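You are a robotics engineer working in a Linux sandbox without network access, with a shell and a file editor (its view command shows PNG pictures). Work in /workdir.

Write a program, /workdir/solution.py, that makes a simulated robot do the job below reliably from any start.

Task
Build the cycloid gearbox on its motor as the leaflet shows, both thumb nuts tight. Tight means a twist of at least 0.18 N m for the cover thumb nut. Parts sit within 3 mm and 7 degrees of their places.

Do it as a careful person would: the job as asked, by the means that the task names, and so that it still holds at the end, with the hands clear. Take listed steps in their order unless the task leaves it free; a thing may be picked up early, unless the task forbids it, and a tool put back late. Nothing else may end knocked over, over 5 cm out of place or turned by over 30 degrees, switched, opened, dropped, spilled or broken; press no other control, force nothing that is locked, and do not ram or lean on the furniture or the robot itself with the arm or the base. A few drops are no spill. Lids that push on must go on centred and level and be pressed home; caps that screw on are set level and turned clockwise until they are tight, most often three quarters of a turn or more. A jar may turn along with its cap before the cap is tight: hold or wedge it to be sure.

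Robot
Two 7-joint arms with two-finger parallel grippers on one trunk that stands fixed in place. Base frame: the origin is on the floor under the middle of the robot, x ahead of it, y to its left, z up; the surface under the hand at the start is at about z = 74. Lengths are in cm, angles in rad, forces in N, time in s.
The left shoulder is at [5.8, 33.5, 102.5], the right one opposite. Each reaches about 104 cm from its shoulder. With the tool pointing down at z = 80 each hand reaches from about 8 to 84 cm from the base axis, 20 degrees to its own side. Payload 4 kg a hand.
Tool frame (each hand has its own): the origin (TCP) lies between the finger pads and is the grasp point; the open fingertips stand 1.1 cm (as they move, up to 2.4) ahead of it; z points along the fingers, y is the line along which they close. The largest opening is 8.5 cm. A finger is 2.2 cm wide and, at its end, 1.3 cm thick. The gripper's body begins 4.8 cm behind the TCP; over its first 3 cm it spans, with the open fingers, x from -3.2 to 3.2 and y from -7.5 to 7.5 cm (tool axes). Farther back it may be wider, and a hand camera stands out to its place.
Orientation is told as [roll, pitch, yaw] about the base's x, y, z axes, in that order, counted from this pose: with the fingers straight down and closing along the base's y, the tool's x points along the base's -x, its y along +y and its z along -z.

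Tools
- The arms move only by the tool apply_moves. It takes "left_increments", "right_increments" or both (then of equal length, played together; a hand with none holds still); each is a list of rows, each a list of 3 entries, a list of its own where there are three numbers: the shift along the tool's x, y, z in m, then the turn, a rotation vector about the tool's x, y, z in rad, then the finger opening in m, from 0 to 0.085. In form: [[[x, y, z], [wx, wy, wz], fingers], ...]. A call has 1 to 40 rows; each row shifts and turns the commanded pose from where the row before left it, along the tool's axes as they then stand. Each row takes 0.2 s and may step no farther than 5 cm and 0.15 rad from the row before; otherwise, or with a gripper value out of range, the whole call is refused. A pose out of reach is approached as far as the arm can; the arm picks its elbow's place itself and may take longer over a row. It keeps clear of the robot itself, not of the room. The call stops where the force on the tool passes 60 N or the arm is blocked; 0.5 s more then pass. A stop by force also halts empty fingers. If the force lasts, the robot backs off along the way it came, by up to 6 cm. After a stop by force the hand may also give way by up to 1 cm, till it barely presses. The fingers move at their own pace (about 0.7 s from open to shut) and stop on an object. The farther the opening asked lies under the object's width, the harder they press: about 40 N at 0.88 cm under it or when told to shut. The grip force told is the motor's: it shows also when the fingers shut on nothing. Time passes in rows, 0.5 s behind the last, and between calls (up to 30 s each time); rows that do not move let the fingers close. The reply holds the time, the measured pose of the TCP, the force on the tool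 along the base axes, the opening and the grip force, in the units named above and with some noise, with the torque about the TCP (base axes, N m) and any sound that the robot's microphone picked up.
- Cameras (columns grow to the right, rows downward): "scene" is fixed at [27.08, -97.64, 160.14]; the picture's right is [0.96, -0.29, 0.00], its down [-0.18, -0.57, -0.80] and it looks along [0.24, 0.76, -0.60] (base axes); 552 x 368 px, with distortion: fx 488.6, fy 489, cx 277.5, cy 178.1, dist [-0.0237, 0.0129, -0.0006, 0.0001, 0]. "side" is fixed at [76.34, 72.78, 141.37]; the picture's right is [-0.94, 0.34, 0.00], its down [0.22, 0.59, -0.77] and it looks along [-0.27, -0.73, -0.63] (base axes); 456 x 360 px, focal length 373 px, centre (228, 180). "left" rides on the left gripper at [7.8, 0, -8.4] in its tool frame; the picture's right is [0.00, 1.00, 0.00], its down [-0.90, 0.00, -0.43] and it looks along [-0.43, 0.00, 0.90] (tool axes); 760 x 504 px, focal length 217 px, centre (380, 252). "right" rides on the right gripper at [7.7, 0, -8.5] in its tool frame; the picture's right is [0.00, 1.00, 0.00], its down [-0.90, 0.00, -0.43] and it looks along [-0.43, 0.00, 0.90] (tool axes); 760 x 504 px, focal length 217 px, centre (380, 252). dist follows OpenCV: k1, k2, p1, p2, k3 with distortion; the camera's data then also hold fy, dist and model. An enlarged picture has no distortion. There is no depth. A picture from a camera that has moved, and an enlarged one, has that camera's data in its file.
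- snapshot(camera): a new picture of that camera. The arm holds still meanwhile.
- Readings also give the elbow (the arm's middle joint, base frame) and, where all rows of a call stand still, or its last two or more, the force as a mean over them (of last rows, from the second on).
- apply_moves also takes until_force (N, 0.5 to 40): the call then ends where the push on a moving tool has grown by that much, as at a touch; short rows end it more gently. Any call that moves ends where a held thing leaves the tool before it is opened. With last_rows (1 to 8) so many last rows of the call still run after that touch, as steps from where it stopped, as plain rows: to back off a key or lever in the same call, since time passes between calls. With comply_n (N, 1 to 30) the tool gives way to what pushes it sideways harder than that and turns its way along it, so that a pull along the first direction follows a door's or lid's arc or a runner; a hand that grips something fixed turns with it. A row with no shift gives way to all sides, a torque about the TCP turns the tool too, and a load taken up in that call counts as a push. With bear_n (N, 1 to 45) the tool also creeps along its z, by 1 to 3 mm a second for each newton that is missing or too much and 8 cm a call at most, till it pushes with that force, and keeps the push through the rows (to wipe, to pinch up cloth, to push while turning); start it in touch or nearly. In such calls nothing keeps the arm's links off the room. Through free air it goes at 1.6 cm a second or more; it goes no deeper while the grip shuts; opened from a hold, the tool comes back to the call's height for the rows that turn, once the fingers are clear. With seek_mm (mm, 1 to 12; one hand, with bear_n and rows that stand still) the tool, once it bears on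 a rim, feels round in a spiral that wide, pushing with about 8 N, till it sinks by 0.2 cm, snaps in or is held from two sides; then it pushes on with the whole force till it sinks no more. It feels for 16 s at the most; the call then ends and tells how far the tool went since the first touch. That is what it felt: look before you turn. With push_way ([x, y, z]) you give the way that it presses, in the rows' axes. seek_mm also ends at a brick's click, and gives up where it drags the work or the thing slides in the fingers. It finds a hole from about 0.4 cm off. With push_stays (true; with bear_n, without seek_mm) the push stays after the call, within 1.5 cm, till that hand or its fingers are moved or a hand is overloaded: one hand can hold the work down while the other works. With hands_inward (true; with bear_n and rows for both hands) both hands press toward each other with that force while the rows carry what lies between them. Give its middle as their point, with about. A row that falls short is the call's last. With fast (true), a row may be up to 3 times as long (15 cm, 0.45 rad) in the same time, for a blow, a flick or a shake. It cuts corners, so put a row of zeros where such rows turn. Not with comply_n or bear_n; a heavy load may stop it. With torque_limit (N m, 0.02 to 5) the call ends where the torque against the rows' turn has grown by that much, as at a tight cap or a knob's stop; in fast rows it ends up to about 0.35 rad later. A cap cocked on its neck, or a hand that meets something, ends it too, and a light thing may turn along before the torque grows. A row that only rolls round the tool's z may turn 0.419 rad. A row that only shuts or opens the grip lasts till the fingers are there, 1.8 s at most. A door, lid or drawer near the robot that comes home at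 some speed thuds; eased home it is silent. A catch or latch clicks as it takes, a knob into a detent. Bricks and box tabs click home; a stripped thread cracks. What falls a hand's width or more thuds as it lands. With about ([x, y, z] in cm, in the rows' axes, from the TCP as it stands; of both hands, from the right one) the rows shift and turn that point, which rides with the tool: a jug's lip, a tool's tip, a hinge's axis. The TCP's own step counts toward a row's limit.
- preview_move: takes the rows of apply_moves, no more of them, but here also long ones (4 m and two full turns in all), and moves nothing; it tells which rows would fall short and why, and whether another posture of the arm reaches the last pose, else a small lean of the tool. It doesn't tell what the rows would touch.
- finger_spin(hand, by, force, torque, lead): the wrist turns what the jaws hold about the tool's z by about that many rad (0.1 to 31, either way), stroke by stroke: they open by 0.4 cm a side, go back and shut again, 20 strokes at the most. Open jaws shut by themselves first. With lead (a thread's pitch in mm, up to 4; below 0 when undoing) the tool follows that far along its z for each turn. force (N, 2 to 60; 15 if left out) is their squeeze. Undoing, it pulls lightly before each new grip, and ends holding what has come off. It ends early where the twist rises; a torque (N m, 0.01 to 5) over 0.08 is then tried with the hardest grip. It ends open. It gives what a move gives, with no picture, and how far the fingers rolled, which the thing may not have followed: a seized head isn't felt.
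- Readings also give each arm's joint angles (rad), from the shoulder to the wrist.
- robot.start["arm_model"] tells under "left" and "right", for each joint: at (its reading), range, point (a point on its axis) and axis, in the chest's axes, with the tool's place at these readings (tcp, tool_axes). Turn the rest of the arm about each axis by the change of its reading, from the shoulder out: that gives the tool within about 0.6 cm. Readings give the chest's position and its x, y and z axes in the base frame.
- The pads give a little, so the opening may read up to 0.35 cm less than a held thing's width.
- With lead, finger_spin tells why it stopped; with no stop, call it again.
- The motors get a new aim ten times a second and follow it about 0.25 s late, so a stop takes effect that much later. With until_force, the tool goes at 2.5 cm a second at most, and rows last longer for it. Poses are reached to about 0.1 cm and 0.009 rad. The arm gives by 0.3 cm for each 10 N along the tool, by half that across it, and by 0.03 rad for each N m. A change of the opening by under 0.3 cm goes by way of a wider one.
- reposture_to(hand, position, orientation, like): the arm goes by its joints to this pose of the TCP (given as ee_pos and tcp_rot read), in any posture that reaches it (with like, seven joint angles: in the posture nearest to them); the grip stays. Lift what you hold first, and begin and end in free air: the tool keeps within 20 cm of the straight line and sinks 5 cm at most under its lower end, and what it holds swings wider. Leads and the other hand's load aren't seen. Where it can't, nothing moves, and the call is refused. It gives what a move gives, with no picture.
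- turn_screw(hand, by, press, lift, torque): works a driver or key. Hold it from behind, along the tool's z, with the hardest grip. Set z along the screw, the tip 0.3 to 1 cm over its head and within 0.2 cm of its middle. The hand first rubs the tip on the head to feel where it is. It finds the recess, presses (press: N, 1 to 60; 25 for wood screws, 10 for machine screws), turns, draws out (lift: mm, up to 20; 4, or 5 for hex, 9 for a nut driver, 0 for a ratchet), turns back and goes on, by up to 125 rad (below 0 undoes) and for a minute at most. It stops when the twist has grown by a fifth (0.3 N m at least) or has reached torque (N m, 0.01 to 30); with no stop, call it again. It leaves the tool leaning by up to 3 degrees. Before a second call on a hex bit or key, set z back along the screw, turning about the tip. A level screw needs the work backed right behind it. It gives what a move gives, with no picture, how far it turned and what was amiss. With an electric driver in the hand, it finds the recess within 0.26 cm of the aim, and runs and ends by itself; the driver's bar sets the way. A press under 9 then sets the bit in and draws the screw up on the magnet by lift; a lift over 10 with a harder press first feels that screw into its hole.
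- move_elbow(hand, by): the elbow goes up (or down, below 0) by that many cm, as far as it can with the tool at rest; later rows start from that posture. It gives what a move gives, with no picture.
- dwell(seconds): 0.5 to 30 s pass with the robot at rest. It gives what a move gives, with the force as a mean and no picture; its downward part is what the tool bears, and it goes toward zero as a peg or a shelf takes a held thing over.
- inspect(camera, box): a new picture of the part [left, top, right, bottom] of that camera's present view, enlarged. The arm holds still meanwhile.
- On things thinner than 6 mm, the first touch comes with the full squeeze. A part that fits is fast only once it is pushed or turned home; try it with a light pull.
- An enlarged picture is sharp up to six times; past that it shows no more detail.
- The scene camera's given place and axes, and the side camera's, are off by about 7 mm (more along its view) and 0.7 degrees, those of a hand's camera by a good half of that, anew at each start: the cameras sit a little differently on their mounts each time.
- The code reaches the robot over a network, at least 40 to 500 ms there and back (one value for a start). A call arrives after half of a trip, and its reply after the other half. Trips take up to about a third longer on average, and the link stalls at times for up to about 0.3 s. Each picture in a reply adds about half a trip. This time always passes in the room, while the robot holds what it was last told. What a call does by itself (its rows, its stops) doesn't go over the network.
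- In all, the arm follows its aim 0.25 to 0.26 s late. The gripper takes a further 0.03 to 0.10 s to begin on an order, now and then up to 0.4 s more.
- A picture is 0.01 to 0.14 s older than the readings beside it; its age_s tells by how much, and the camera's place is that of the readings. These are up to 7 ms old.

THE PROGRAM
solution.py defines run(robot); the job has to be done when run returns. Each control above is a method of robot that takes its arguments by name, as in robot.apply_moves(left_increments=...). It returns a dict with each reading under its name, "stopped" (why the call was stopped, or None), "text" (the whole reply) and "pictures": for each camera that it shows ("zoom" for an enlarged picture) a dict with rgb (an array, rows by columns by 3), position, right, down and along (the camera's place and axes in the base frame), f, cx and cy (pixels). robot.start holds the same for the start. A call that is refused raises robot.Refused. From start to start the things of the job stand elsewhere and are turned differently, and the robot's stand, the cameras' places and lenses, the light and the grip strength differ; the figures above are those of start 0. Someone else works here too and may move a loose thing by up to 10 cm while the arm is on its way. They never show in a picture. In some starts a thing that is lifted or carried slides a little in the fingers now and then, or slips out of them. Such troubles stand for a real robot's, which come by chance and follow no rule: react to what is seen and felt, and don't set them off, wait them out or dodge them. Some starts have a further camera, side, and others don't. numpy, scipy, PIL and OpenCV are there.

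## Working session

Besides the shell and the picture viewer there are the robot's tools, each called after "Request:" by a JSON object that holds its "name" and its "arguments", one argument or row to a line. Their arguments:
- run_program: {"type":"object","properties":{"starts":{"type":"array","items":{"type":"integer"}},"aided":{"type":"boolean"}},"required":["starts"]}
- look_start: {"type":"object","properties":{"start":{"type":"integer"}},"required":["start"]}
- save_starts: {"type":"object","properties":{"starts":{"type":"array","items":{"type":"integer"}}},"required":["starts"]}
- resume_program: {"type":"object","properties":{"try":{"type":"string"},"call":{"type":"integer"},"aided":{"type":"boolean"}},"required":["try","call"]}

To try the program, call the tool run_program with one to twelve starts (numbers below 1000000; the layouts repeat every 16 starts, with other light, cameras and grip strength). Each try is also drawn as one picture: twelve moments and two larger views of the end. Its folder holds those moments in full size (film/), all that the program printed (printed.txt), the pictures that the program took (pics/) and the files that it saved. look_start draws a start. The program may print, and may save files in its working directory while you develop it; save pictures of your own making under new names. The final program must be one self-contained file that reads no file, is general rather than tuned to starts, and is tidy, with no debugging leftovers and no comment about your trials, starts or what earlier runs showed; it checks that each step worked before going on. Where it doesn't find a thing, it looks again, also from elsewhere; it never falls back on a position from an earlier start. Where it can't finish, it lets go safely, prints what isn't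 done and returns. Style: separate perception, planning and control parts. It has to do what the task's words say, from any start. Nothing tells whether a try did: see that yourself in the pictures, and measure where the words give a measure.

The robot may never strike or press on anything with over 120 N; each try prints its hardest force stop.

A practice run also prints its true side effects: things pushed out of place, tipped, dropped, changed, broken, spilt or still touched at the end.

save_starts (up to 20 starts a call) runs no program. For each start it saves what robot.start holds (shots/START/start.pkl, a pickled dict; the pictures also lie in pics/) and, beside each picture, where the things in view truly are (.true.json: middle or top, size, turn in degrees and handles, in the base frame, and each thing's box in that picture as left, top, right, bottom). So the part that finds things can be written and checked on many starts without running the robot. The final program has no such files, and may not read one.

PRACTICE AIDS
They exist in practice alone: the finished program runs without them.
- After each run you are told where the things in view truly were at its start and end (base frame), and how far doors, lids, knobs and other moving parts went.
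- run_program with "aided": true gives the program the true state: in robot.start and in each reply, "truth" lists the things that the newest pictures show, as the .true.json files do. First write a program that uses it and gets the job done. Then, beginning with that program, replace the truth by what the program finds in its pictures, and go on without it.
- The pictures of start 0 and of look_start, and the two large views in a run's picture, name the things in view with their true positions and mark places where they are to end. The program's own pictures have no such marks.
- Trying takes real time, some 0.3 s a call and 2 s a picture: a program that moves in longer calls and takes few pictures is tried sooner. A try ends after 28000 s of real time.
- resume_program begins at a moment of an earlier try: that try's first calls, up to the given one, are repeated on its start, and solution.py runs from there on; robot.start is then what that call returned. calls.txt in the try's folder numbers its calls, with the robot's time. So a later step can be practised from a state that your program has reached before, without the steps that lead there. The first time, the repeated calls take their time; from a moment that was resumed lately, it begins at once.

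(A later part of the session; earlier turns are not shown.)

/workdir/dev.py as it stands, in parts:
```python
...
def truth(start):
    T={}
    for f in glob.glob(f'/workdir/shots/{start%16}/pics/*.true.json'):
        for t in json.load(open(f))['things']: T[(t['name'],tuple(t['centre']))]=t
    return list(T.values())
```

View /workdir/v/a.png

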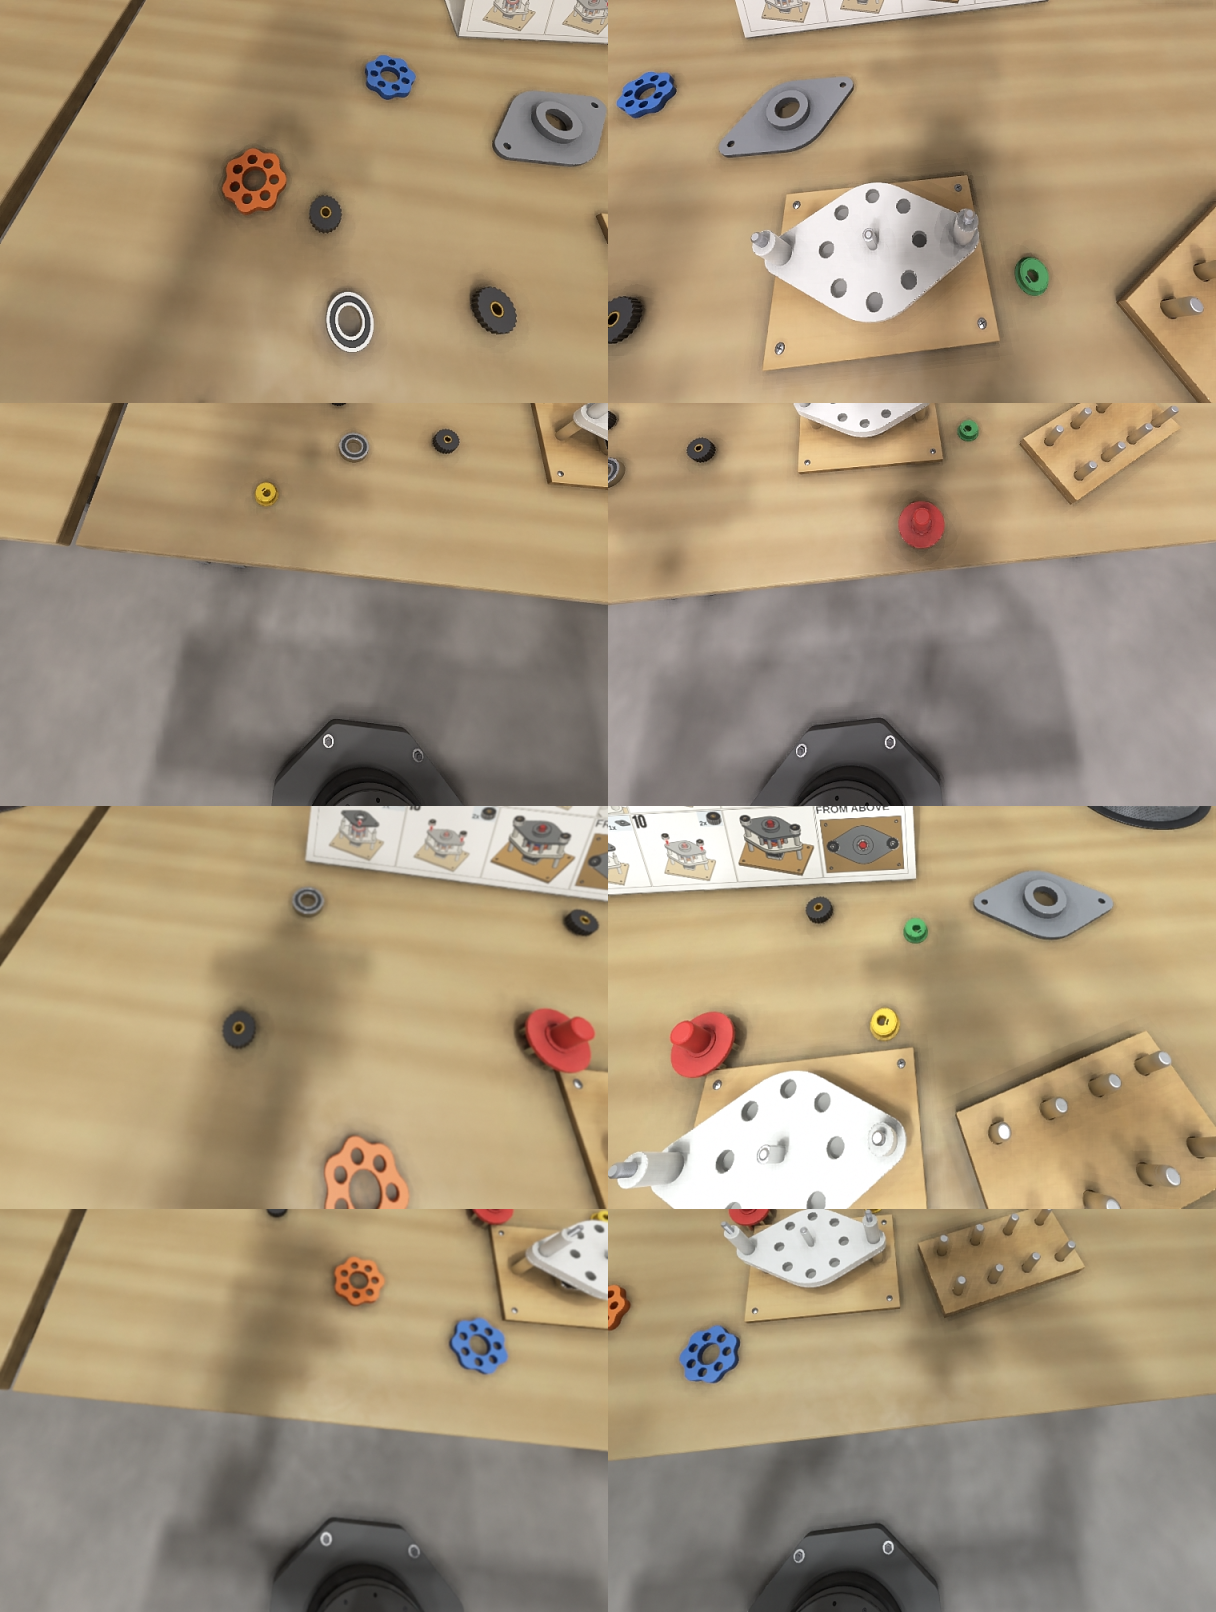

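```bash
cd /workdir && ls -la . src runs && cat src/a_geometry.py src/b_shapes.py
```

```text
.:
total 128
drwxr-xr-x  8 agent agent  4096 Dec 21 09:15 .
drwxr-xr-x 22 root  root   4096 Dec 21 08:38 ..
-rw-r--r--  1 agent agent   224 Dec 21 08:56 cal0.npy
-rw-r--r--  1 agent agent   224 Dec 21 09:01 cal1.npy
-rw-r--r--  1 agent agent   747 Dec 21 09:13 dbg.py
-rw-r--r--  1 agent agent  1223 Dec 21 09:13 dev.py
-rw-r--r--  1 agent agent  2267 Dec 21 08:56 geo.py
-rw-r--r--  1 agent agent  1996 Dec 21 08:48 lib0.py
-rw-r--r--  1 agent agent   611 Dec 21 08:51 mos.py
drwxr-xr-x  2 agent agent  4096 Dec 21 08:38 pics
-rw-r--r--  1 agent agent   397 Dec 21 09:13 probe.py
drwxr-xr-x 15 agent agent  4096 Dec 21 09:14 runs
drwxr-xr-x 18 agent agent  4096 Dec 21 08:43 shots
-rw-r--r--  1 agent agent 28363 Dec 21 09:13 solution.py
drwxr-xr-x  2 agent agent  4096 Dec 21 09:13 src
drwxr-xr-x  3 agent agent  4096 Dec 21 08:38 start0
-rw-r--r--  1 agent agent  1326 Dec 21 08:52 t1.py
-rw-r--r--  1 agent agent  1741 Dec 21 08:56 t2.py
-rw-r--r--  1 agent agent  1800 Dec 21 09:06 t3.py
-rw-r--r--  1 agent agent   462 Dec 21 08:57 t4.py
-rw-r--r--  1 agent agent  1559 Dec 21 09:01 t5.py
-rw-r--r--  1 agent agent  1633 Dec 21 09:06 t6.py
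-rw-r--r--  1 agent agent  1459 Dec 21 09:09 t7.py
-rw-r--r--  1 agent agent  1907 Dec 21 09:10 t8.py
-rw-r--r--  1 agent agent   113 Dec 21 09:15 t9.py
drwxr-xr-x  2 agent agent  4096 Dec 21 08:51 v

runs:
total 60
drwxr-xr-x 15 agent agent 4096 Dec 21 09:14 .
drwxr-xr-x  8 agent agent 4096 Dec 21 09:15 ..
drwxr-xr-x  4 agent agent 4096 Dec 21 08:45 002_start0
drwxr-xr-x  4 agent agent 4096 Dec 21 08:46 003_start0
drwxr-xr-x  4 agent agent 4096 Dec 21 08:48 004_start0
drwxr-xr-x  4 agent agent 4096 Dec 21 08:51 005_start0
drwxr-xr-x  4 agent agent 4096 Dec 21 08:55 006_start0
drwxr-xr-x  4 agent agent 4096 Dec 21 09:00 007_start0
drwxr-xr-x  4 agent agent 4096 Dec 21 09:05 008_start0
drwxr-xr-x  4 agent agent 4096 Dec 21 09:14 009_start0
drwxr-xr-x  4 agent agent 4096 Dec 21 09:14 009_start13
drwxr-xr-x  4 agent agent 4096 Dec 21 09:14 009_start2
drwxr-xr-x  4 agent agent 4096 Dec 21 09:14 009_start3
drwxr-xr-x  4 agent agent 4096 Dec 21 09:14 009_start7
drwxr-xr-x  4 agent agent 4096 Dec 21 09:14 009_start9

src:
total 44
drwxr-xr-x 2 agent agent 4096 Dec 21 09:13 .
drwxr-xr-x 8 agent agent 4096 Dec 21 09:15 ..
-rw-r--r-- 1 agent agent 2054 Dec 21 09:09 a_geometry.py
-rw-r--r-- 1 agent agent 7396 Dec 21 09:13 b_shapes.py
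-rw-r--r-- 1 agent agent 9472 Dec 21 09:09 c_vision.py
-rw-r--r-- 1 agent agent 2152 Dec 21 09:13 e_reach.py
-rw-r--r-- 1 agent agent 6145 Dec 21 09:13 g_control.py
"""Builds the cycloid gearbox on its motor, in the order of the leaflet.

Lengths are in cm, angles in rad, forces in N. A pose is a 4 x 4 matrix in the base frame.
The file has five parts: geometry, perception, planning, control and the job itself.
"""
import itertools
import re

import cv2
import numpy as np
from scipy.optimize import least_squares
from scipy.spatial.transform import Rotation

# ======================================================================================
# Geometry
# ======================================================================================

TAU = 2 * np.pi
UP = np.array([0.0, 0.0, 1.0])
FINGERS_DOWN = np.diag([-1.0, 1.0, -1.0])


def pose(position=(0, 0, 0), rotation=np.eye(3)):
    matrix = np.eye(4)
    matrix[:3, :3] = rotation
    matrix[:3, 3] = position
    return matrix


def turn(vector):
    return Rotation.from_rotvec(vector).as_matrix()


def turn_vector(rotation):
    return Rotation.from_matrix(rotation).as_rotvec()


def upright(position, yaw=0.0):
    return pose(position, turn(yaw * UP))


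def shifted(frame, shift):
    return pose(frame[:3, 3] + shift, frame[:3, :3])


def raised(frame, height):
    return shifted(frame, height * UP)


def carry(frame, points):
    return np.asarray(points, float) @ frame[:3, :3].T + frame[:3, 3]


def inverse(frame):
    return np.linalg.inv(frame)


def yaw_of(frame):
    return np.arctan2(frame[1, 0] - frame[0, 1], frame[0, 0] + frame[1, 1])


def lean_of(frame):
    return np.arccos(np.clip(frame[2, 2], -1, 1))


def wrap(angle, period=TAU):
    return (angle + period / 2) % period - period / 2


def norm(vectors):
    return np.linalg.norm(vectors, axis=-1)


def unit(vectors):
    vectors = np.asarray(vectors, float)
    return vectors / np.maximum(norm(vectors), 1e-12)[..., None]


def heading(angle):
    angle = np.asarray(angle, float)
    return np.stack([np.cos(angle), np.sin(angle), np.zeros_like(angle)], -1)


def ring(radius, count, phase=0.0):
    return radius * heading(phase + np.arange(count) * TAU / count)


# ======================================================================================
# The kit: sizes and shapes. A part's frame lies under its middle, z up.
# ======================================================================================

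ECCENTRICITY = 0.2
LOBE_PITCH = TAU / 7
ROLLER_RING = 3.3
POST_OFFSET = 6.4
PLATE_HEIGHT = 6.3
POST_TOP = 3.75
STUD_TOP = 5.35
SHAFT_TOP = 3.0


def finger_tip(opening):
    """How far the fingertips stand ahead of the TCP."""
    return np.sqrt(5.7 ** 2 - (opening / 2 - 0.55) ** 2) - 3.3


class Shape:
    """The edges by which a thing is recognised, and the cylinders of it that hide edges."""

    def __init__(self, middle):
        self.middle = np.array([0, 0, middle], float)
        self.loops, self.shafts, self.solids = [], [], []

    def loop(self, points, outward, slopes=(0, 90), polar=0, tangents=None):
        """A level edge between two faces that slope toward `outward` by `slopes` degrees.

        `polar` is 1 where the outward side is the brighter one, -1 where it is the darker."""
        tangents = np.cross(UP, outward)
        faces = [np.sin(a) * outward + np.cos(a) * UP for a in np.radians(slopes)]
        self.loops.append((points, tangents, outward, faces, polar))
        return self

    def rim(self, radius, height, slopes=(0, 90), polar=0, at=(0, 0), count=None):
        outward = ring(1.0, count or int(np.clip(40 * radius, 16, 64)))
        return self.loop(radius * outward + [at[0], at[1], height], outward, slopes, polar)

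    def hole(self, radius, height, polar=1, at=(0, 0), count=None):
        return self.rim(radius, height, (0, -90), polar, at, count)

    def contour(self, points, height, slopes=(0, 90), polar=0):
        """A closed edge through `points`, which run anticlockwise."""
        along = unit(np.roll(points, -1, 0) - np.roll(points, 1, 0))
        return self.loop(points + height * UP, np.cross(along, UP), slopes, polar)

    def solid(self, radius, low, high, at=(0, 0)):
        self.solids.append((np.array(at[:2], float), radius, low, high))
        return self

    def shaft(self, radius, low, high, at=(0, 0), count=10):
        """A cylinder that is recognised by its two sides."""
        self.shafts.append((np.array([at[0], at[1], 0.0]), radius, np.linspace(low, high, count)))
        return self

    def hides(self, points, eye):
        hidden = np.zeros(len(points), bool)
        rays = eye - points
        for at, radius, low, high in self.solids:
            rise = np.where(np.abs(rays[:, 2]) < 1e-6, 1e-6, rays[:, 2])
            ends = np.sort(np.clip((np.array([low + 0.02, high - 0.02]) - points[:, 2:]) / rise[:, None], 0, 1))
            start, run = points[:, :2] - at, rays[:, :2]
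            nearest = np.clip(-np.sum(start * run, 1) / np.maximum(np.sum(run * run, 1), 1e-9), *ends.T)
            hidden |= (ends[:, 1] > ends[:, 0]) & (norm(start + nearest[:, None] * run) < radius - 0.02)
        return hidden

    def edges_from(self, eye):
        """Points, tangents, outward sides, polarities and edge numbers that face `eye`."""
        found = []
        for points, tangents, outward, faces, polar in self.loops:
            toward = unit(eye - points)
            seen = np.maximum(*(np.sum(face * toward, 1) for face in faces)) > 0.08
            found.append((points[seen], tangents[seen], outward[seen], np.full(seen.sum(), polar)))
        for at, radius, heights in self.shafts:
            offset = (eye - at)[:2]
            half = np.arccos(min(1.0, radius / max(norm(offset), 1e-6)))
            outward = np.repeat(heading(np.arctan2(offset[1], offset[0]) + np.array([-half, half])), len(heights), 0)
            points = at + radius * outward + np.tile(heights, 2)[:, None] * UP
            found.append((points, np.tile(UP, (len(points), 1)), outward, np.zeros(len(points), int)))
        groups = np.concatenate([np.full(len(item[0]), k) for k, item in enumerate(found)])
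        columns = [np.concatenate(column) for column in zip(*found)] + [groups]
        seen = ~self.hides(columns[0], eye)
        return [column[seen] for column in columns]


def cam_shape(bore):
    """The flat of the bore, and the black mark beside it, lie toward +x."""
    shape = Shape(1.2).solid(1.1, 0, 1.1)
    shape.rim(1.0, 1.2, (0, 45)).rim(1.1, 1.1, (45, 90)).rim(1.3, 0.15, (0, 90))
    arc = heading(np.linspace(0.9, TAU - 0.9, 20))
    shape.loop(0.42 * arc + [bore, 0, 1.17], arc, (-45, -90), 1)
    mark = np.array([bore + 0.56, 0, 1.21])
    for outward, half, across, count in ((0, 0.09, 0.2, 12), (np.pi, 0.09, 0.2, 12),
                                         (np.pi / 2, 0.24, 0.04, 4), (-np.pi / 2, 0.24, 0.04, 4)):
        line = np.linspace(-across, across, count)[:, None] * heading(outward + np.pi / 2)
        shape.loop(mark + half * heading(outward) + line, np.tile(heading(outward), (count, 1)), (0, 0), 1)
    return shape


def disc_shape(lobe_at_hole):
    """One of the seven holes lies toward +x."""
    angles = np.arange(126) * TAU / 126
    sign = 1 if lobe_at_hole else -1
    path = ROLLER_RING * heading(angles) + sign * ECCENTRICITY * heading(8 * angles)
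    along = unit(np.roll(path, -1, 0) - np.roll(path, 1, 0))
    shape = Shape(1.0).contour(path - 0.55 * np.cross(along, UP), 1.0).hole(1.13, 1.0, 0)
    for at in ring(1.8, 7):
        shape.hole(0.45, 1.0, 0, at)
    return shape


def rhombus(end, side):
    """The outline of the housing's plate and of the cover: long along x."""
    slope = np.arccos((side - end) / POST_OFFSET)
    tip = np.array([POST_OFFSET, 0, 0])
    quarter = np.vstack([tip + end * heading(np.linspace(0, slope, 5)[:-1] + slope / 8),
                         np.linspace(tip + end * heading(slope), side * heading(slope), 14)[1:-1],
                         side * heading(np.linspace(slope, np.pi / 2, 8)[:-1])])
    half = np.vstack([quarter, quarter[::-1] * [-1, 1, 1]])
    return np.vstack([half, -half])


def housing_shape():
    """Its frame lies on the plate at the motor's shaft; x points along the posts, as the shaft's flat does."""
    shape = Shape(0.0).solid(0.45, 0, SHAFT_TOP)
    for at in ring(ROLLER_RING, 8):
        shape.hole(0.53, 0.0, 1, at, 24)
    for side in (-1, 1):
        shape.solid(0.85, 0, POST_TOP, (side * POST_OFFSET, 0)).solid(0.35, 0, STUD_TOP, (side * POST_OFFSET, 0))
    return shape


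def cover_shape():
    shape = Shape(0.7).solid(2.2, 0, 1.8).contour(rhombus(1.2, 4.3), 0.7).rim(2.2, 1.8).hole(1.28, 1.8, 0)
    for side in (-1, 1):
        shape.hole(0.34, 0.7, 0, (side * POST_OFFSET, 0), 24)
    return shape


def flange_shape():
    shape = Shape(2.45).solid(2.39, 2.0, 2.45).solid(0.83, 2.45, 5.65)
    return shape.rim(2.39, 2.45).rim(2.39, 2.02, (90, 180)).rim(0.83, 5.65, (45, 90)).shaft(0.83, 3.0, 5.5)


def pins_shape():
    """The flange's seven pins; one lies toward +x."""
    shape = Shape(1.0).solid(2.39, 2.0, 2.45)
    for at in ring(1.8, 7):
        shape.shaft(0.2, 0.3, 1.9, at, 14).solid(0.2, 0, 2.0, at)
    return shape


def bearing_shape():
    return Shape(1.0).rim(1.75, 1.0).rim(1.48, 1.0, (0, 0), 1).rim(1.13, 1.0, (0, 0), -1).hole(0.87, 1.0, 0)


def nut_shape():
    return Shape(1.5).rim(1.36, 1.5).rim(0.47, 1.52, (0, 0), -1, count=32).hole(0.32, 1.48, 1, count=24)


def roller_shape():
    return Shape(4.6).rim(0.35, 4.6, (0, 45), count=24).rim(0.5, 4.45, (45, 90), count=32)
```

```bash
cd /workdir && cat src/c_vision.py src/e_reach.py src/g_control.py dbg.py probe.py dev.py mos.py
```

```text
# ======================================================================================
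# Perception: pictures, and fitting the edges of a known shape to them
# ======================================================================================

class View:
    """A picture and its camera. `mount` is the camera's offset from its stated place."""

    def __init__(self, picture, mount=np.zeros(6), tool=None):
        self.rgb = picture["rgb"]
        self.focal = picture["f"]
        self.centre = np.array([picture["cx"], picture["cy"]]) - 0.5
        self.stated = stated_camera(picture)
        self.tool = tool
        self.remount(mount)
        self._tones = None

    def remount(self, mount):
        self.camera = self.stated @ pose(mount[:3], turn(mount[3:]))
        self.eye = self.camera[:3, 3]
        return self

    def project(self, points):
        local = (np.asarray(points, float) - self.eye) @ self.camera[:3, :3]
        return self.centre + self.focal * local[..., :2] / np.maximum(local[..., 2:], 1e-3)

    def rays(self, pixels):
        flat = (np.asarray(pixels, float) - self.centre) / self.focal
        return np.concatenate([flat, np.ones_like(flat[..., :1])], -1) @ self.camera[:3, :3].T

    def on_level(self, pixels, height):
        rays = self.rays(pixels)
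        return self.eye + rays * (height - self.eye[2]) / np.minimum(rays[..., 2:], -1e-3)

    def cm_per_pixel(self, point):
        return ((point - self.eye) @ self.camera[:3, 2]) / self.focal

    def shows(self, pixels, border=2):
        size = np.array(self.rgb.shape[1::-1])
        return np.all((pixels >= border) & (pixels < size - border), axis=-1)

    @property
    def tones(self):
        """Log brightness, red over green and blue over green; their steps ignore the light."""
        if self._tones is None:
            level = 0.15 * float(np.median(self.rgb)) + 5
            logs = np.log(cv2.GaussianBlur(self.rgb.astype(np.float32), (0, 0), 0.8) + level)
            red, green, blue = cv2.split(logs)
            self._tones = cv2.merge([(red + green + blue) / 3, red - green, blue - green])
        return self._tones


def stated_camera(picture):
    u, _, v = np.linalg.svd(np.array([picture["right"], picture["down"], picture["along"]]).T)
    return pose(picture["position"], u @ v)


def sample(image, pixels):
    pixels = np.asarray(pixels, np.float32)
    return cv2.remap(image, pixels[..., 0], pixels[..., 1], cv2.INTER_LINEAR,
                     borderMode=cv2.BORDER_REPLICATE)


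class Outline:
    """The edges of a shape that a view can show with the shape at a given pose."""

    def __init__(self, view, shape, frame, grip=None, screens=()):
        eye = carry(inverse(frame), view.eye)
        points, tangents, sides, polar, groups = shape.edges_from(eye)
        world = carry(frame, points)
        pixels = view.project(world)
        keep = view.shows(pixels, 4)
        if grip is not None:
            keep &= ~behind_fingers(view, world, grip)
        for screen, place in screens:
            back = inverse(place)
            keep &= ~screen.hides(carry(back, world), carry(back, view.eye))
        along = unit(view.project(carry(frame, points + 0.01 * tangents)) - pixels)
        normals = np.stack([along[:, 1], -along[:, 0]], 1)
        outward = view.project(carry(frame, points + 0.01 * sides)) - pixels
        normals *= np.where(np.sum(outward * normals, 1) < 0, -1, 1)[:, None]
        self.view = view
        self.points, self.pixels, self.normals = points[keep], pixels[keep], normals[keep]
        self.polar, self.groups = polar[keep], groups[keep]

    def lock_on(self, reach):
        """Finds the picture's edge across each point, within `reach` pixels."""
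        steps = np.arange(-np.ceil(reach) - 1, np.ceil(reach) + 1.01, 0.5)
        lines = self.pixels[:, None] + steps[None, :, None] * self.normals[:, None]
        slope = 2 * np.gradient(sample(self.view.tones, lines), axis=1)
        polar = self.polar[:, None]
        strength = np.where(polar == 0, norm(slope), np.maximum(slope[..., 0] * polar, 0))
        peak = np.zeros_like(strength, bool)
        peak[:, 1:-1] = (strength[:, 1:-1] >= strength[:, :-2]) & (strength[:, 1:-1] > strength[:, 2:])
        appeal = np.sqrt(strength) * peak * np.exp(-0.5 * (steps / reach) ** 2)
        best = np.clip(appeal.argmax(1), 1, len(steps) - 2)
        rows = np.arange(len(best))
        before, top, after = (strength[rows, best + k] for k in (-1, 0, 1))
        fraction = np.clip(0.5 * (before - after) / np.minimum(before - 2 * top + after, -1e-6), -1, 1)
        self.found = self.pixels + (steps[best] + 0.5 * fraction)[:, None] * self.normals
        self.weights = np.clip((top * peak[rows, best] - 0.008) / 0.025, 0, 1)
        return self

    def misses(self, frame):
        return np.sum((self.view.project(carry(frame, self.points)) - self.found) * self.normals, 1)


def behind_fingers(view, points, grip):
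    """Which points the fingers of the camera's own hand hide, at the opening `grip`."""
    back = inverse(view.tool)
    eye, local = carry(back, view.eye), carry(back, points)
    path = local[:, None] + np.linspace(0.005, 0.6, 60)[None, :, None] * (eye - local)[:, None]
    x, y, z = np.abs(path[..., 0]), np.abs(path[..., 1]) - grip / 2, path[..., 2] - finger_tip(grip)
    finger = (x < 1.2) & (y > -0.05) & (y < 1.45) & (z < 0.1) & (z > -3.7)
    knuckle = (x < 2.1) & (y > -0.3) & (y < 3.4) & (z <= -3.5)
    body = (x < 3.3) & (path[..., 2] < -4.6)
    return np.any(finger | knuckle | body, axis=1)


def search(view, shape, frames, radius, grain=0.05, grip=None, screens=()):
    """Slides each of `frames` across the picture by up to `radius`; gives (score, pose), best first."""
    middle = carry(frames[0], shape.middle)
    scale = min(1.0, view.cm_per_pixel(middle) / grain)
    tones = cv2.resize(view.tones, None, fx=scale, fy=scale, interpolation=cv2.INTER_AREA)
    tones = cv2.GaussianBlur(tones, (0, 0), 0.8)
    down, across = np.gradient(tones, axis=(0, 1))
    span = int(np.ceil(radius * scale / view.cm_per_pixel(middle)))
    layers = {}

    def layer(direction, polar):
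        if (direction, polar) not in layers:
            slope = np.cos(direction * TAU / 16) * across + np.sin(direction * TAU / 16) * down
            other = np.sin(direction * TAU / 16) * across - np.cos(direction * TAU / 16) * down
            strength = norm(slope) if polar == 0 else slope[..., 0] * polar
            strength = strength - 0.5 * norm(other)
            layers[direction, polar] = np.pad(strength / (np.abs(strength) + 0.04), span)
        return layers[direction, polar]

    results = []
    for frame in frames:
        outline = Outline(view, shape, frame, grip, screens)
        if len(outline.points) < 8:
            continue
        spots = np.round((outline.pixels + 0.5) * scale - 0.5).astype(int)
        spots = np.clip(spots, 0, np.array(tones.shape[1::-1]) - 1)
        directions = np.round(np.arctan2(*outline.normals.T[::-1]) * 16 / TAU).astype(int) % 16
        total = np.zeros((2 * span + 1, 2 * span + 1), np.float32)
        for (u, v), direction, polar in zip(spots, directions, outline.polar):
            total += layer(direction, polar)[v:v + 2 * span + 1, u:u + 2 * span + 1]
        v, u = np.unravel_index(total.argmax(), total.shape)
        anchor = carry(frame, shape.middle)
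        pixel = view.project(anchor) + (np.array([u, v]) - span) / scale
        moved = shifted(frame, view.on_level(pixel, anchor[2]) - anchor)
        results.append((float(total[v, u]) / len(spots), moved))
    return sorted(results, key=lambda result: -result[0])


def refine(views, shape, frame, spread, reaches=(0.12, 0.06, 0.035), grip=None, screens=(), prior=None):
    """Fits the pose to the edges in `views`; gives it and the share of edges that agree with it.

    `spread` tells how far the pose may lie from `prior`: three shifts, then three turns."""
    prior = frame if prior is None else prior
    pivot = carry(prior, shape.middle)
    spread = np.maximum(spread, 1e-4)

    def placed(values):
        change = values * spread
        return pose(pivot + change[:3], turn(change[3:])) @ shifted(prior, -pivot)

    values = np.r_[carry(frame, shape.middle) - pivot, turn_vector(frame[:3, :3] @ prior[:3, :3].T)] / spread
    values = np.where(spread > 1e-4, values, 0)
    outlines = []
    for reach in (*reaches, reaches[-1]):
        outlines = [Outline(view, shape, placed(values), grip, screens) for view in views]
        outlines = [outline.lock_on(max(1.5, reach / outline.view.cm_per_pixel(pivot)))
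                    for outline in outlines if len(outline.points) >= 8]
        if not outlines:
            return frame, 0.0

        def costs(trial):
            terms = [trial]
            for outline in outlines:
                width = max(0.6, 0.25 * reach / outline.view.cm_per_pixel(pivot))
                miss = outline.misses(placed(trial)) / width
                terms.append(0.7 * outline.weights * np.sign(miss) * np.sqrt(np.log1p(miss ** 2)))
            return np.concatenate(terms)

        values = least_squares(costs, values, method="lm", max_nfev=80, xtol=1e-4, ftol=1e-4).x
    frame = placed(values)
    agree = [(np.abs(outline.misses(frame)) < max(1.0, 0.02 / outline.view.cm_per_pixel(pivot)))
             & (outline.weights > 0.3) for outline in outlines]
    return frame, float(np.mean(np.concatenate(agree)))


# ======================================================================================
# Planning: what an arm reaches, and where the hand has room
# ======================================================================================

SIDES = {"right": -1, "left": 1}
WRIST_TO_TCP = 31.0
ARM_SPAN = 71.3


def tool_pose(position, yaw=0.0, tilt=(0, 0, 0)):
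    """Fingers down, turned by `yaw` about the vertical, then tilted by the turn vector `tilt`."""
    return pose(position, turn(tilt) @ turn(yaw * UP) @ FINGERS_DOWN)


def tool_angles(tool):
    axis = np.cross(-UP, tool[:3, 2])
    tilt = unit(axis) * np.arccos(np.clip(-tool[2, 2], -1, 1))
    return yaw_of(turn(-tilt) @ tool[:3, :3] @ FINGERS_DOWN), tilt


def tilt_toward(direction, angle):
    """The tilt that makes the fingers point toward the level `direction`."""
    return angle * unit(np.cross(direction, UP))


class Reach:
    """The poses that one arm can take with its elbow up."""

    def __init__(self, side, start):
        self.sign = SIDES[side]
        chest = pose(start["chest position"], np.array(start["chest axes"]).T)
        self.shoulder = carry(chest, start["arm_model"][side]["point"][1])

    def wrist(self, tool):
        return tool[:3, 3] - WRIST_TO_TCP * tool[:3, 2] - self.shoulder

    def bearing(self, point):
        return np.arctan2(*(point - self.shoulder)[1::-1])

    def middle_yaw(self, tool):
        """The hand's yaw with the last joint in the middle of its range."""
        return np.arctan2(*self.wrist(tool)[1::-1]) + self.sign * 3.0

    def roll(self, tool):
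        """About how far the last joint is from the middle of its range."""
        return wrap(tool_angles(tool)[0] - self.middle_yaw(tool))

    def allows(self, tool, roll_limit=2.65):
        wrist = self.wrist(tool)
        span = norm(wrist)
        if not 30 < span < ARM_SPAN or abs(self.roll(tool)) > roll_limit:
            return False
        sag = np.arccos(np.clip((span ** 2 + 31.4 ** 2 - 42.1 ** 2) / (2 * span * 31.4), -1, 1))
        forearm = turn(sag * unit(np.cross(UP, wrist))) @ unit(wrist)
        return forearm @ tool[:3, 2] > np.cos(1.85)


# ======================================================================================
# Control: one hand's moves, grip and camera
# ======================================================================================

class Trouble(Exception):
    """A step did not work; the job decides whether to try it again."""


class Hand:
    def __init__(self, robot, side):
        self.robot, self.side = robot, side
        self.reach = Reach(side, robot.start)
        self.take_in(robot.start)
        self.aim = self.tool
        self.grip = min(self.opening, 8.5)
        lens = robot.start["pictures"][side]
        self.lens = {key: lens[key] for key in ("f", "cx", "cy")}
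        self.size = np.array(lens["rgb"].shape[1::-1])
        self.camera_on_tool = inverse(self.tool) @ stated_camera(lens)
        self.mount = np.zeros(6)
        self.housing = None

    def take_in(self, reply):
        self.reply = reply
        rotation = Rotation.from_euler("xyz", reply[self.side + "_tcp_rot"]).as_matrix()
        self.tool = pose(reply[self.side + "_ee_pos"], rotation @ FINGERS_DOWN)
        self.force = np.array(reply[self.side + "_contact_force"], float)
        self.opening = reply[self.side + "_opening"]
        self.last_joint = reply[self.side + "_joint angles"][6]
        return reply

    def call(self, control, **arguments):
        """Uses a control that moves the hand by itself."""
        reply = self.take_in(getattr(self.robot, control)(**arguments))
        self.aim = self.tool
        return reply

    def play(self, poses, grip=None, **options):
        """Sends the hand through `poses`, a row each; gives why it stopped, or None."""
        self.grip = self.grip if grip is None else float(np.clip(grip, 0, 8.5))
        for first in range(0, len(poses), 40):
            rows = []
            for target in poses[first:first + 40]:
                step = inverse(self.aim) @ target
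                rows.append([(step[:3, 3] / 100).tolist(), turn_vector(step[:3, :3]).tolist(), self.grip / 100])
                self.aim = target
            reply = self.take_in(self.robot.apply_moves(**{self.side + "_increments": rows}, **options))
            if reply["stopped"] or "bear_n" in options:
                self.aim = self.tool
            if reply["stopped"]:
                return reply["stopped"]
        return None

    def path(self, targets, pace, turn_pace=0.14):
        """Rows to each of `targets` in turn, rolling the way that the last joint has room for."""
        poses, here = [], self.aim
        yaw, tilt = tool_angles(here)
        by_joint = self.reach.middle_yaw(here) - self.reach.sign * self.last_joint
        yaw = by_joint + wrap(yaw - by_joint)
        for target in targets:
            new_yaw, new_tilt = tool_angles(target)
            if abs(wrap(new_yaw - yaw)) < 0.2:
                new_yaw = yaw + wrap(new_yaw - yaw)
            else:
                new_yaw = self.reach.middle_yaw(target) + self.reach.roll(target)
            shift = target[:3, 3] - here[:3, 3]
            swing = np.hypot(new_yaw - yaw, norm(new_tilt - tilt)) * (1 + 0.3 * max(norm(tilt), norm(new_tilt)))
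            count = max(1, int(np.ceil(max(norm(shift) / pace, swing / turn_pace))))
            for part in np.arange(1, count + 1) / count:
                poses.append(tool_pose(here[:3, 3] + part * shift, yaw + part * (new_yaw - yaw),
                                       tilt + part * (new_tilt - tilt)))
            here, yaw, tilt = target, new_yaw, new_tilt
        return poses

    def error(self, target):
        return norm(target[:3, 3] - self.tool[:3, 3]), norm(turn_vector(target[:3, :3] @ self.tool[:3, :3].T))

    def move(self, *targets, grip=None, pace=4.5):
        """Moves through free air."""
        stop = self.play(self.path(targets, pace), grip)
        if stop:
            raise Trouble(f"the {self.side} hand was stopped: {stop}")
        shift, angle = self.error(targets[-1])
        if shift > 0.4 or angle > 0.012:
            self.take_in(self.robot.dwell(seconds=0.5))
            self.aim = self.tool
            self.play(self.path(targets[-1:], pace))
            shift, angle = self.error(targets[-1])
            if shift > 0.8 or angle > 0.05:
                self.aim = self.tool
                raise Trouble(f"the {self.side} hand fell {shift:.1f} cm and {angle:.2f} rad short")

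    def trim(self, target, within=0.04, tries=6):
        """Corrects the last fraction of a millimetre sideways; the joints move in small steps."""
        for attempt in range(tries):
            miss = target[:3, 3] - self.tool[:3, 3]
            twist = turn_vector(target[:3, :3] @ self.tool[:3, :3].T)
            if norm(miss[:2]) < within * (1 + attempt / 6) and abs(miss[2]) < 0.1 and norm(twist) < 0.007:
                break
            self.play([pose(self.aim[:3, 3] + 0.7 * miss, turn(0.7 * twist) @ self.aim[:3, :3])])
            self.aim = target

    def set_grip(self, opening):
        self.play([self.aim], opening)

    def view_from(self, tool):
        """The camera's whole view, without a picture, with the hand at `tool`."""
        camera = tool @ self.camera_on_tool
        picture = dict(self.lens, rgb=np.empty((*self.size[::-1], 0)), position=camera[:3, 3],
                       right=camera[:3, 0], down=camera[:3, 1], along=camera[:3, 2])
        return View(picture, self.mount, tool)

    def picture(self, middle, zoom):
        half = self.size / (2 * zoom)
        middle = np.clip(middle, half, self.size - half)
        box = [float(edge) for edge in (*(middle - half), *(middle + half))]
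        picture = self.robot.inspect(camera=self.side, box=box)["pictures"]["zoom"]
        return View(picture, self.mount, stated_camera(picture) @ inverse(self.camera_on_tool))

    def look(self, points):
        """An enlarged picture that just holds `points`."""
        pixels = self.view_from(self.tool).project(np.reshape(points, (-1, 3)))
        low, high = pixels.min(0), pixels.max(0)
        zoom = np.clip(np.min(self.size / np.maximum(high - low, 1)), 1, 6)
        return self.picture((low + high) / 2, zoom)


import pickle, time as _time
_N=[0]
_pic=Hand.picture
def _picture(self,middle,zoom):
    v=_pic(self,middle,zoom);_N[0]+=1
    import sys
    who=[];f=sys._getframe(1)
    while f and len(who)<4:
        if f.f_code.co_name not in('look','_picture'): who.append(f.f_code.co_name)
        f=f.f_back
    v.n=_N[0]
    ok,buf=cv2.imencode('.png',v.rgb)
    c=v.stated
    pickle.dump(dict(png=buf,f=v.focal,cx=v.centre[0]+.5,cy=v.centre[1]+.5,position=c[:3,3],right=c[:3,0],down=c[:3,1],along=c[:3,2],mount=self.mount,tool=v.tool,opening=self.opening,side=self.side,who=who,housing=self.housing,clock=self.reply['clock']),open('v%03d.pkl'%_N[0],'wb'))
    return v
Hand.picture=_picture
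np.set_printoptions(suppress=True,precision=3,linewidth=160)
def run(robot):
    for side in SIDES:
        h=Hand(robot,side);s=SIDES[side]
        for x,z,t in[(54,104,0),(72,102,.28)]:
            T=tool_pose([x,20*s,z],0.0 if 0 else s*.1,tilt_toward([1,0,0],t));print(h.reach.allows(T),h.reach.roll(T))
            h.move(T);print(h.reply[side+'_joint angles'],h.error(T))
            h.picture([380,152],2)
        h.move(tool_pose([40,45*s,105],s*.7))
import glob,pickle,json,sys
exec(''.join(open(f).read() for f in sorted(glob.glob('/workdir/src/[a-g]_*.py'))))
from mos import mos
np.set_printoptions(suppress=True,precision=3,linewidth=160)
def load(f): return pickle.load(open(f,'rb'))
def overlay(v,items,s=2,crop=True,pad=25,size=None):
    im=cv2.resize(v.rgb[:,:,::-1],None,fx=s,fy=s,interpolation=cv2.INTER_CUBIC);al=[]
    for it in items:
        o=Outline(v,*it);al.append(o.pixels)
        for u in o.pixels: cv2.circle(im,(int(round((u[0]+.5)*s-.5)),int(round((u[1]+.5)*s-.5))),1,(255,0,255),-1)
    al=np.vstack(al)
    if crop and len(al):
        a=np.maximum((al.min(0)-pad)*s,0).astype(int);b=((al.max(0)+pad)*s).astype(int);im=im[a[1]:b[1],a[0]:b[0]]
    if size: k=size/max(im.shape[:2]);im=cv2.resize(im,None,fx=k,fy=k,interpolation=cv2.INTER_AREA)
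    return im
def V(run,n):
    d=load(glob.glob(f'/workdir/runs/{run}*/v{n:03d}.pkl')[0]);d['rgb']=cv2.imdecode(d['png'],cv2.IMREAD_UNCHANGED)
    v=View(d,d['mount'],d['tool']);v.d=d;return v
def truth(start):
    T={}
    for f in glob.glob(f'/workdir/shots/{start%16}/pics/*.true.json'):
        for t in json.load(open(f))['things']: T[(t['name'],tuple(t['centre']))]=t
    return list(T.values())
import cv2,numpy as np,sys
def mos(files,out,cols=2,s=1.0):
    ims=[cv2.imread(f) if isinstance(f,str) else f for f in files]
    ims=[cv2.resize(i,None,fx=s,fy=s,interpolation=cv2.INTER_AREA if s<1 else cv2.INTER_CUBIC) for i in ims]
    H=max(i.shape[0] for i in ims);W=max(i.shape[1] for i in ims)
    ims=[cv2.copyMakeBorder(i,0,H-i.shape[0],0,W-i.shape[1],0) for i in ims]
    while len(ims)%cols: ims.append(ims[0]*0)
    cv2.imwrite(out,np.vstack([np.hstack(ims[r:r+cols]) for r in range(0,len(ims),cols)]))
if __name__=='__main__':
    mos(sys.argv[4:],sys.argv[1],int(sys.argv[2]),float(sys.argv[3]))
```

View /workdir/start0/pics/000_scene.png

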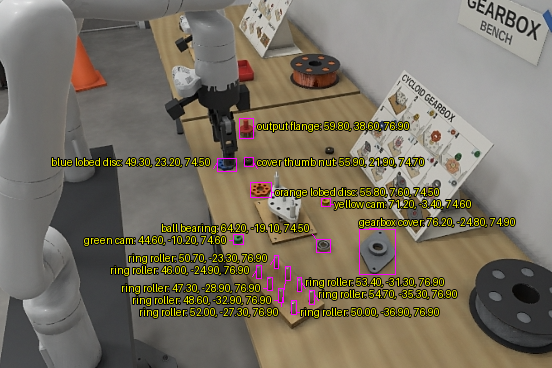

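```bash
cd /workdir && cat t8.py t9.py t5.py; ls runs/009_start0 shots/0 shots/0/pics; python3 -c "
exec(open('dev.py').read())
for s in range(16):
    T=truth(s)
    seen={}
    for t in T: seen.setdefault(t['name'],[]).append(t)
    if s==0:
        print(T[0])
        print({k:len(v) for k,v in seen.items()})
"
```

```text
from dev import *
m=np.load('cal1.npy')[6:]
def L(n,r='005',m=m): return View(load(f'runs/{r}_start0/{n}.pkl'),m)
def fit(vs,mk,p0,xy,z,yaw=0,reaches=(10,6,4,2.5,2),freeyaw=False):
    x=np.r_[p0,xy,yaw]
    F=lambda x:upright([x[-3],x[-2],z],x[-1] if freeyaw else yaw)
    for reach in reaches:
        O=[Outline(v,mk(*x[:-3]),F(x)).lock_on(reach) for v in vs]
        def res(y):
            out=[(y-x)*3]
            for v,o in zip(vs,O):
                o2=Outline(v,mk(*y[:-3]),F(y));idx=np.argmin(norm(o.pixels[:,None]-o2.pixels[None])+1000*(o.groups[:,None]!=o2.groups[None]),1)
                out.append(o.weights*np.sum((o2.pixels[idx]-o.found)*o.normals,1))
            return np.concatenate(out)
        x=least_squares(res,x,loss='cauchy',f_scale=reach/4,diff_step=1e-5).x
    return x,mk(*x[:-3]),F(x)
def fl(top,low,tz,sr,R):
    return Shape(2.9).solid(R,low,top).solid(sr,top,tz).rim(R,top).rim(R,low,(90,180)).rim(sr,tz,(45,90)).shaft(sr,3.3,5.5)
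vs=[L('fl0','008'),L('fl1','008')]
x,sh,F=fit(vs,fl,[2.6,2.15,5.65,.85,2.4],[59.75,38.8],73.8,reaches=(14,10,6,4,2.5,2));print('flange',x)
def pins(r,Rr): 
    s=Shape(1).solid(2.4,x[1],x[0])
    for at in ring(Rr,7): s.shaft(r,.5,2.0,at,14).solid(r,0,2.2,at)
    return s
r=search(vs[0],pins(.19,1.8),[F@upright([0,0,0],a) for a in np.arange(0,LOBE_PITCH,.02)],0.01)
x2,sh2,F2=fit(vs,pins,[.19,1.8],x[-3:-1],73.8,yaw_of(r[0][1]),(4,3,2),True);print(x2,np.degrees(x2[-1]))
ims=[overlay(v,[(sh,F),(sh2,F2)],3,size=700) for v in vs]
def cv(pz,bz,br,hr,sr): 
    s=Shape(.8).solid(br,0,bz).contour(rhombus(1.2,4.3),pz).rim(br,bz).hole(hr,bz,0)
    for side in (-1,1): s.hole(sr,pz,0,(side*6.4,0),24)
    return s
vs=[L('cover0'),L('cov','008'),L('cover1')]
x,sh,F=fit(vs,cv,[.8,1.8,2.25,1.33,.34],[76.05,-24.73],73.8,np.radians(56.3),(5,4,3,2,2),True);print('cover',x)
ims+=[overlay(v,[(sh,F)],3,size=700) for v in vs[:2]]
mos(ims,'v/a.png',2)
from dev import *
mos([V(f'009_start{s}',n).rgb[::-1,::-1,::-1] for s in(7,9) for n in(4,2,3,1)],'v/a.png',2,.8)
from geo import *
np.set_printoptions(suppress=True,precision=4,linewidth=150)
cal=np.load('cal0.npy')
V=[View(load(f'runs/006_start0/c{k}.pkl'),cal[6:]) for k in range(10)]+[View(load(f'runs/007_start0/c{k}.pkl'),cal[6:]) for k in range(15)]
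G=[cv2.GaussianBlur(v.rgb.astype(np.float32).mean(2),(0,0),.7) for v in V]
def model(x):
    cx,cy,z,yaw,Rr,r=x[:6]
    o=[circle([cx+Rr*np.cos(yaw+k*np.pi/4),cy+Rr*np.sin(yaw+k*np.pi/4),z],r,24) for k in range(8)]
    return np.vstack([a for a,b in o]),np.vstack([b for a,b in o])
E=[]
for v,g in zip(V,G):
    x=cal[:6].copy()
    for reach in [8,4,2]:
        P,N=model(x);q,n,w=edges(v,g,P,N,reach,1)
        x=least_squares(lambda y:np.r_[((v.proj(model(y)[0])-q)*n).sum(1),100*(y[2]-80.15)],x,loss='cauchy',f_scale=.5).x
    E.append((q,n));v.f0=v.f
for mode in ['rigid','f']:
    def res(x):
        P=model(x)[0]
        for v in V: v.f=v.f0*(1+x[12]*(mode=='f'))
        return np.concatenate([((v.set(x[6:12]).proj(P)-q)*n).sum(1) for v,(q,n) in zip(V,E)])
    r=least_squares(res,np.r_[cal,0],loss='cauchy',f_scale=.5);print(r.x,r.cost);res(r.x)
    if mode=='rigid': np.save('cal1.npy',r.x[:12])
    for i,(v,(q,n)) in enumerate(zip(V,E)):
        y=least_squares(lambda y:((v.proj(model(np.r_[y,r.x[4:6]])[0])-q)*n).sum(1),r.x[:4],loss='cauchy',f_scale=.5);
        y2=least_squares(lambda y:((v.proj(model(np.r_[y,r.x[2:6]])[0])-q)*n).sum(1),r.x[:2],loss='cauchy',f_scale=.5);
        if mode=='rigid':print(i,(y.x-r.x[:4]).round(3),(y2.x-r.x[:2]).round(3),np.median(abs(y.fun)).round(2),v.p.round(0))
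runs/009_start0:
calls.txt
film
film.png
pics
printed.txt
solution.py
v001.pkl
v002.pkl
v003.pkl
v004.pkl

shots/0:
pics
start.pkl

shots/0/pics:
000_left.json
000_left.png
000_left.true.json
000_right.json
000_right.png
000_right.true.json
000_scene.json
000_scene.png
000_scene.true.json
000_side.json
000_side.png
000_side.true.json
{'name': 'yellow cam', 'centre': [71.2, -3.4, 74.6], 'size': [2.6, 2.6, 1.2], 'yaw': -17.0, 'tilt': 0, 'foot_top_z': [74.0, 75.2], 'box': [246, 295, 260, 307]}
{'yellow cam': 1, 'orange lobed disc': 1, 'green cam': 1, 'blue lobed disc': 1, 'ring roller': 8, 'output flange': 1, 'ball bearing': 1, 'gearbox cover': 1, 'cover thumb nut': 1}
```

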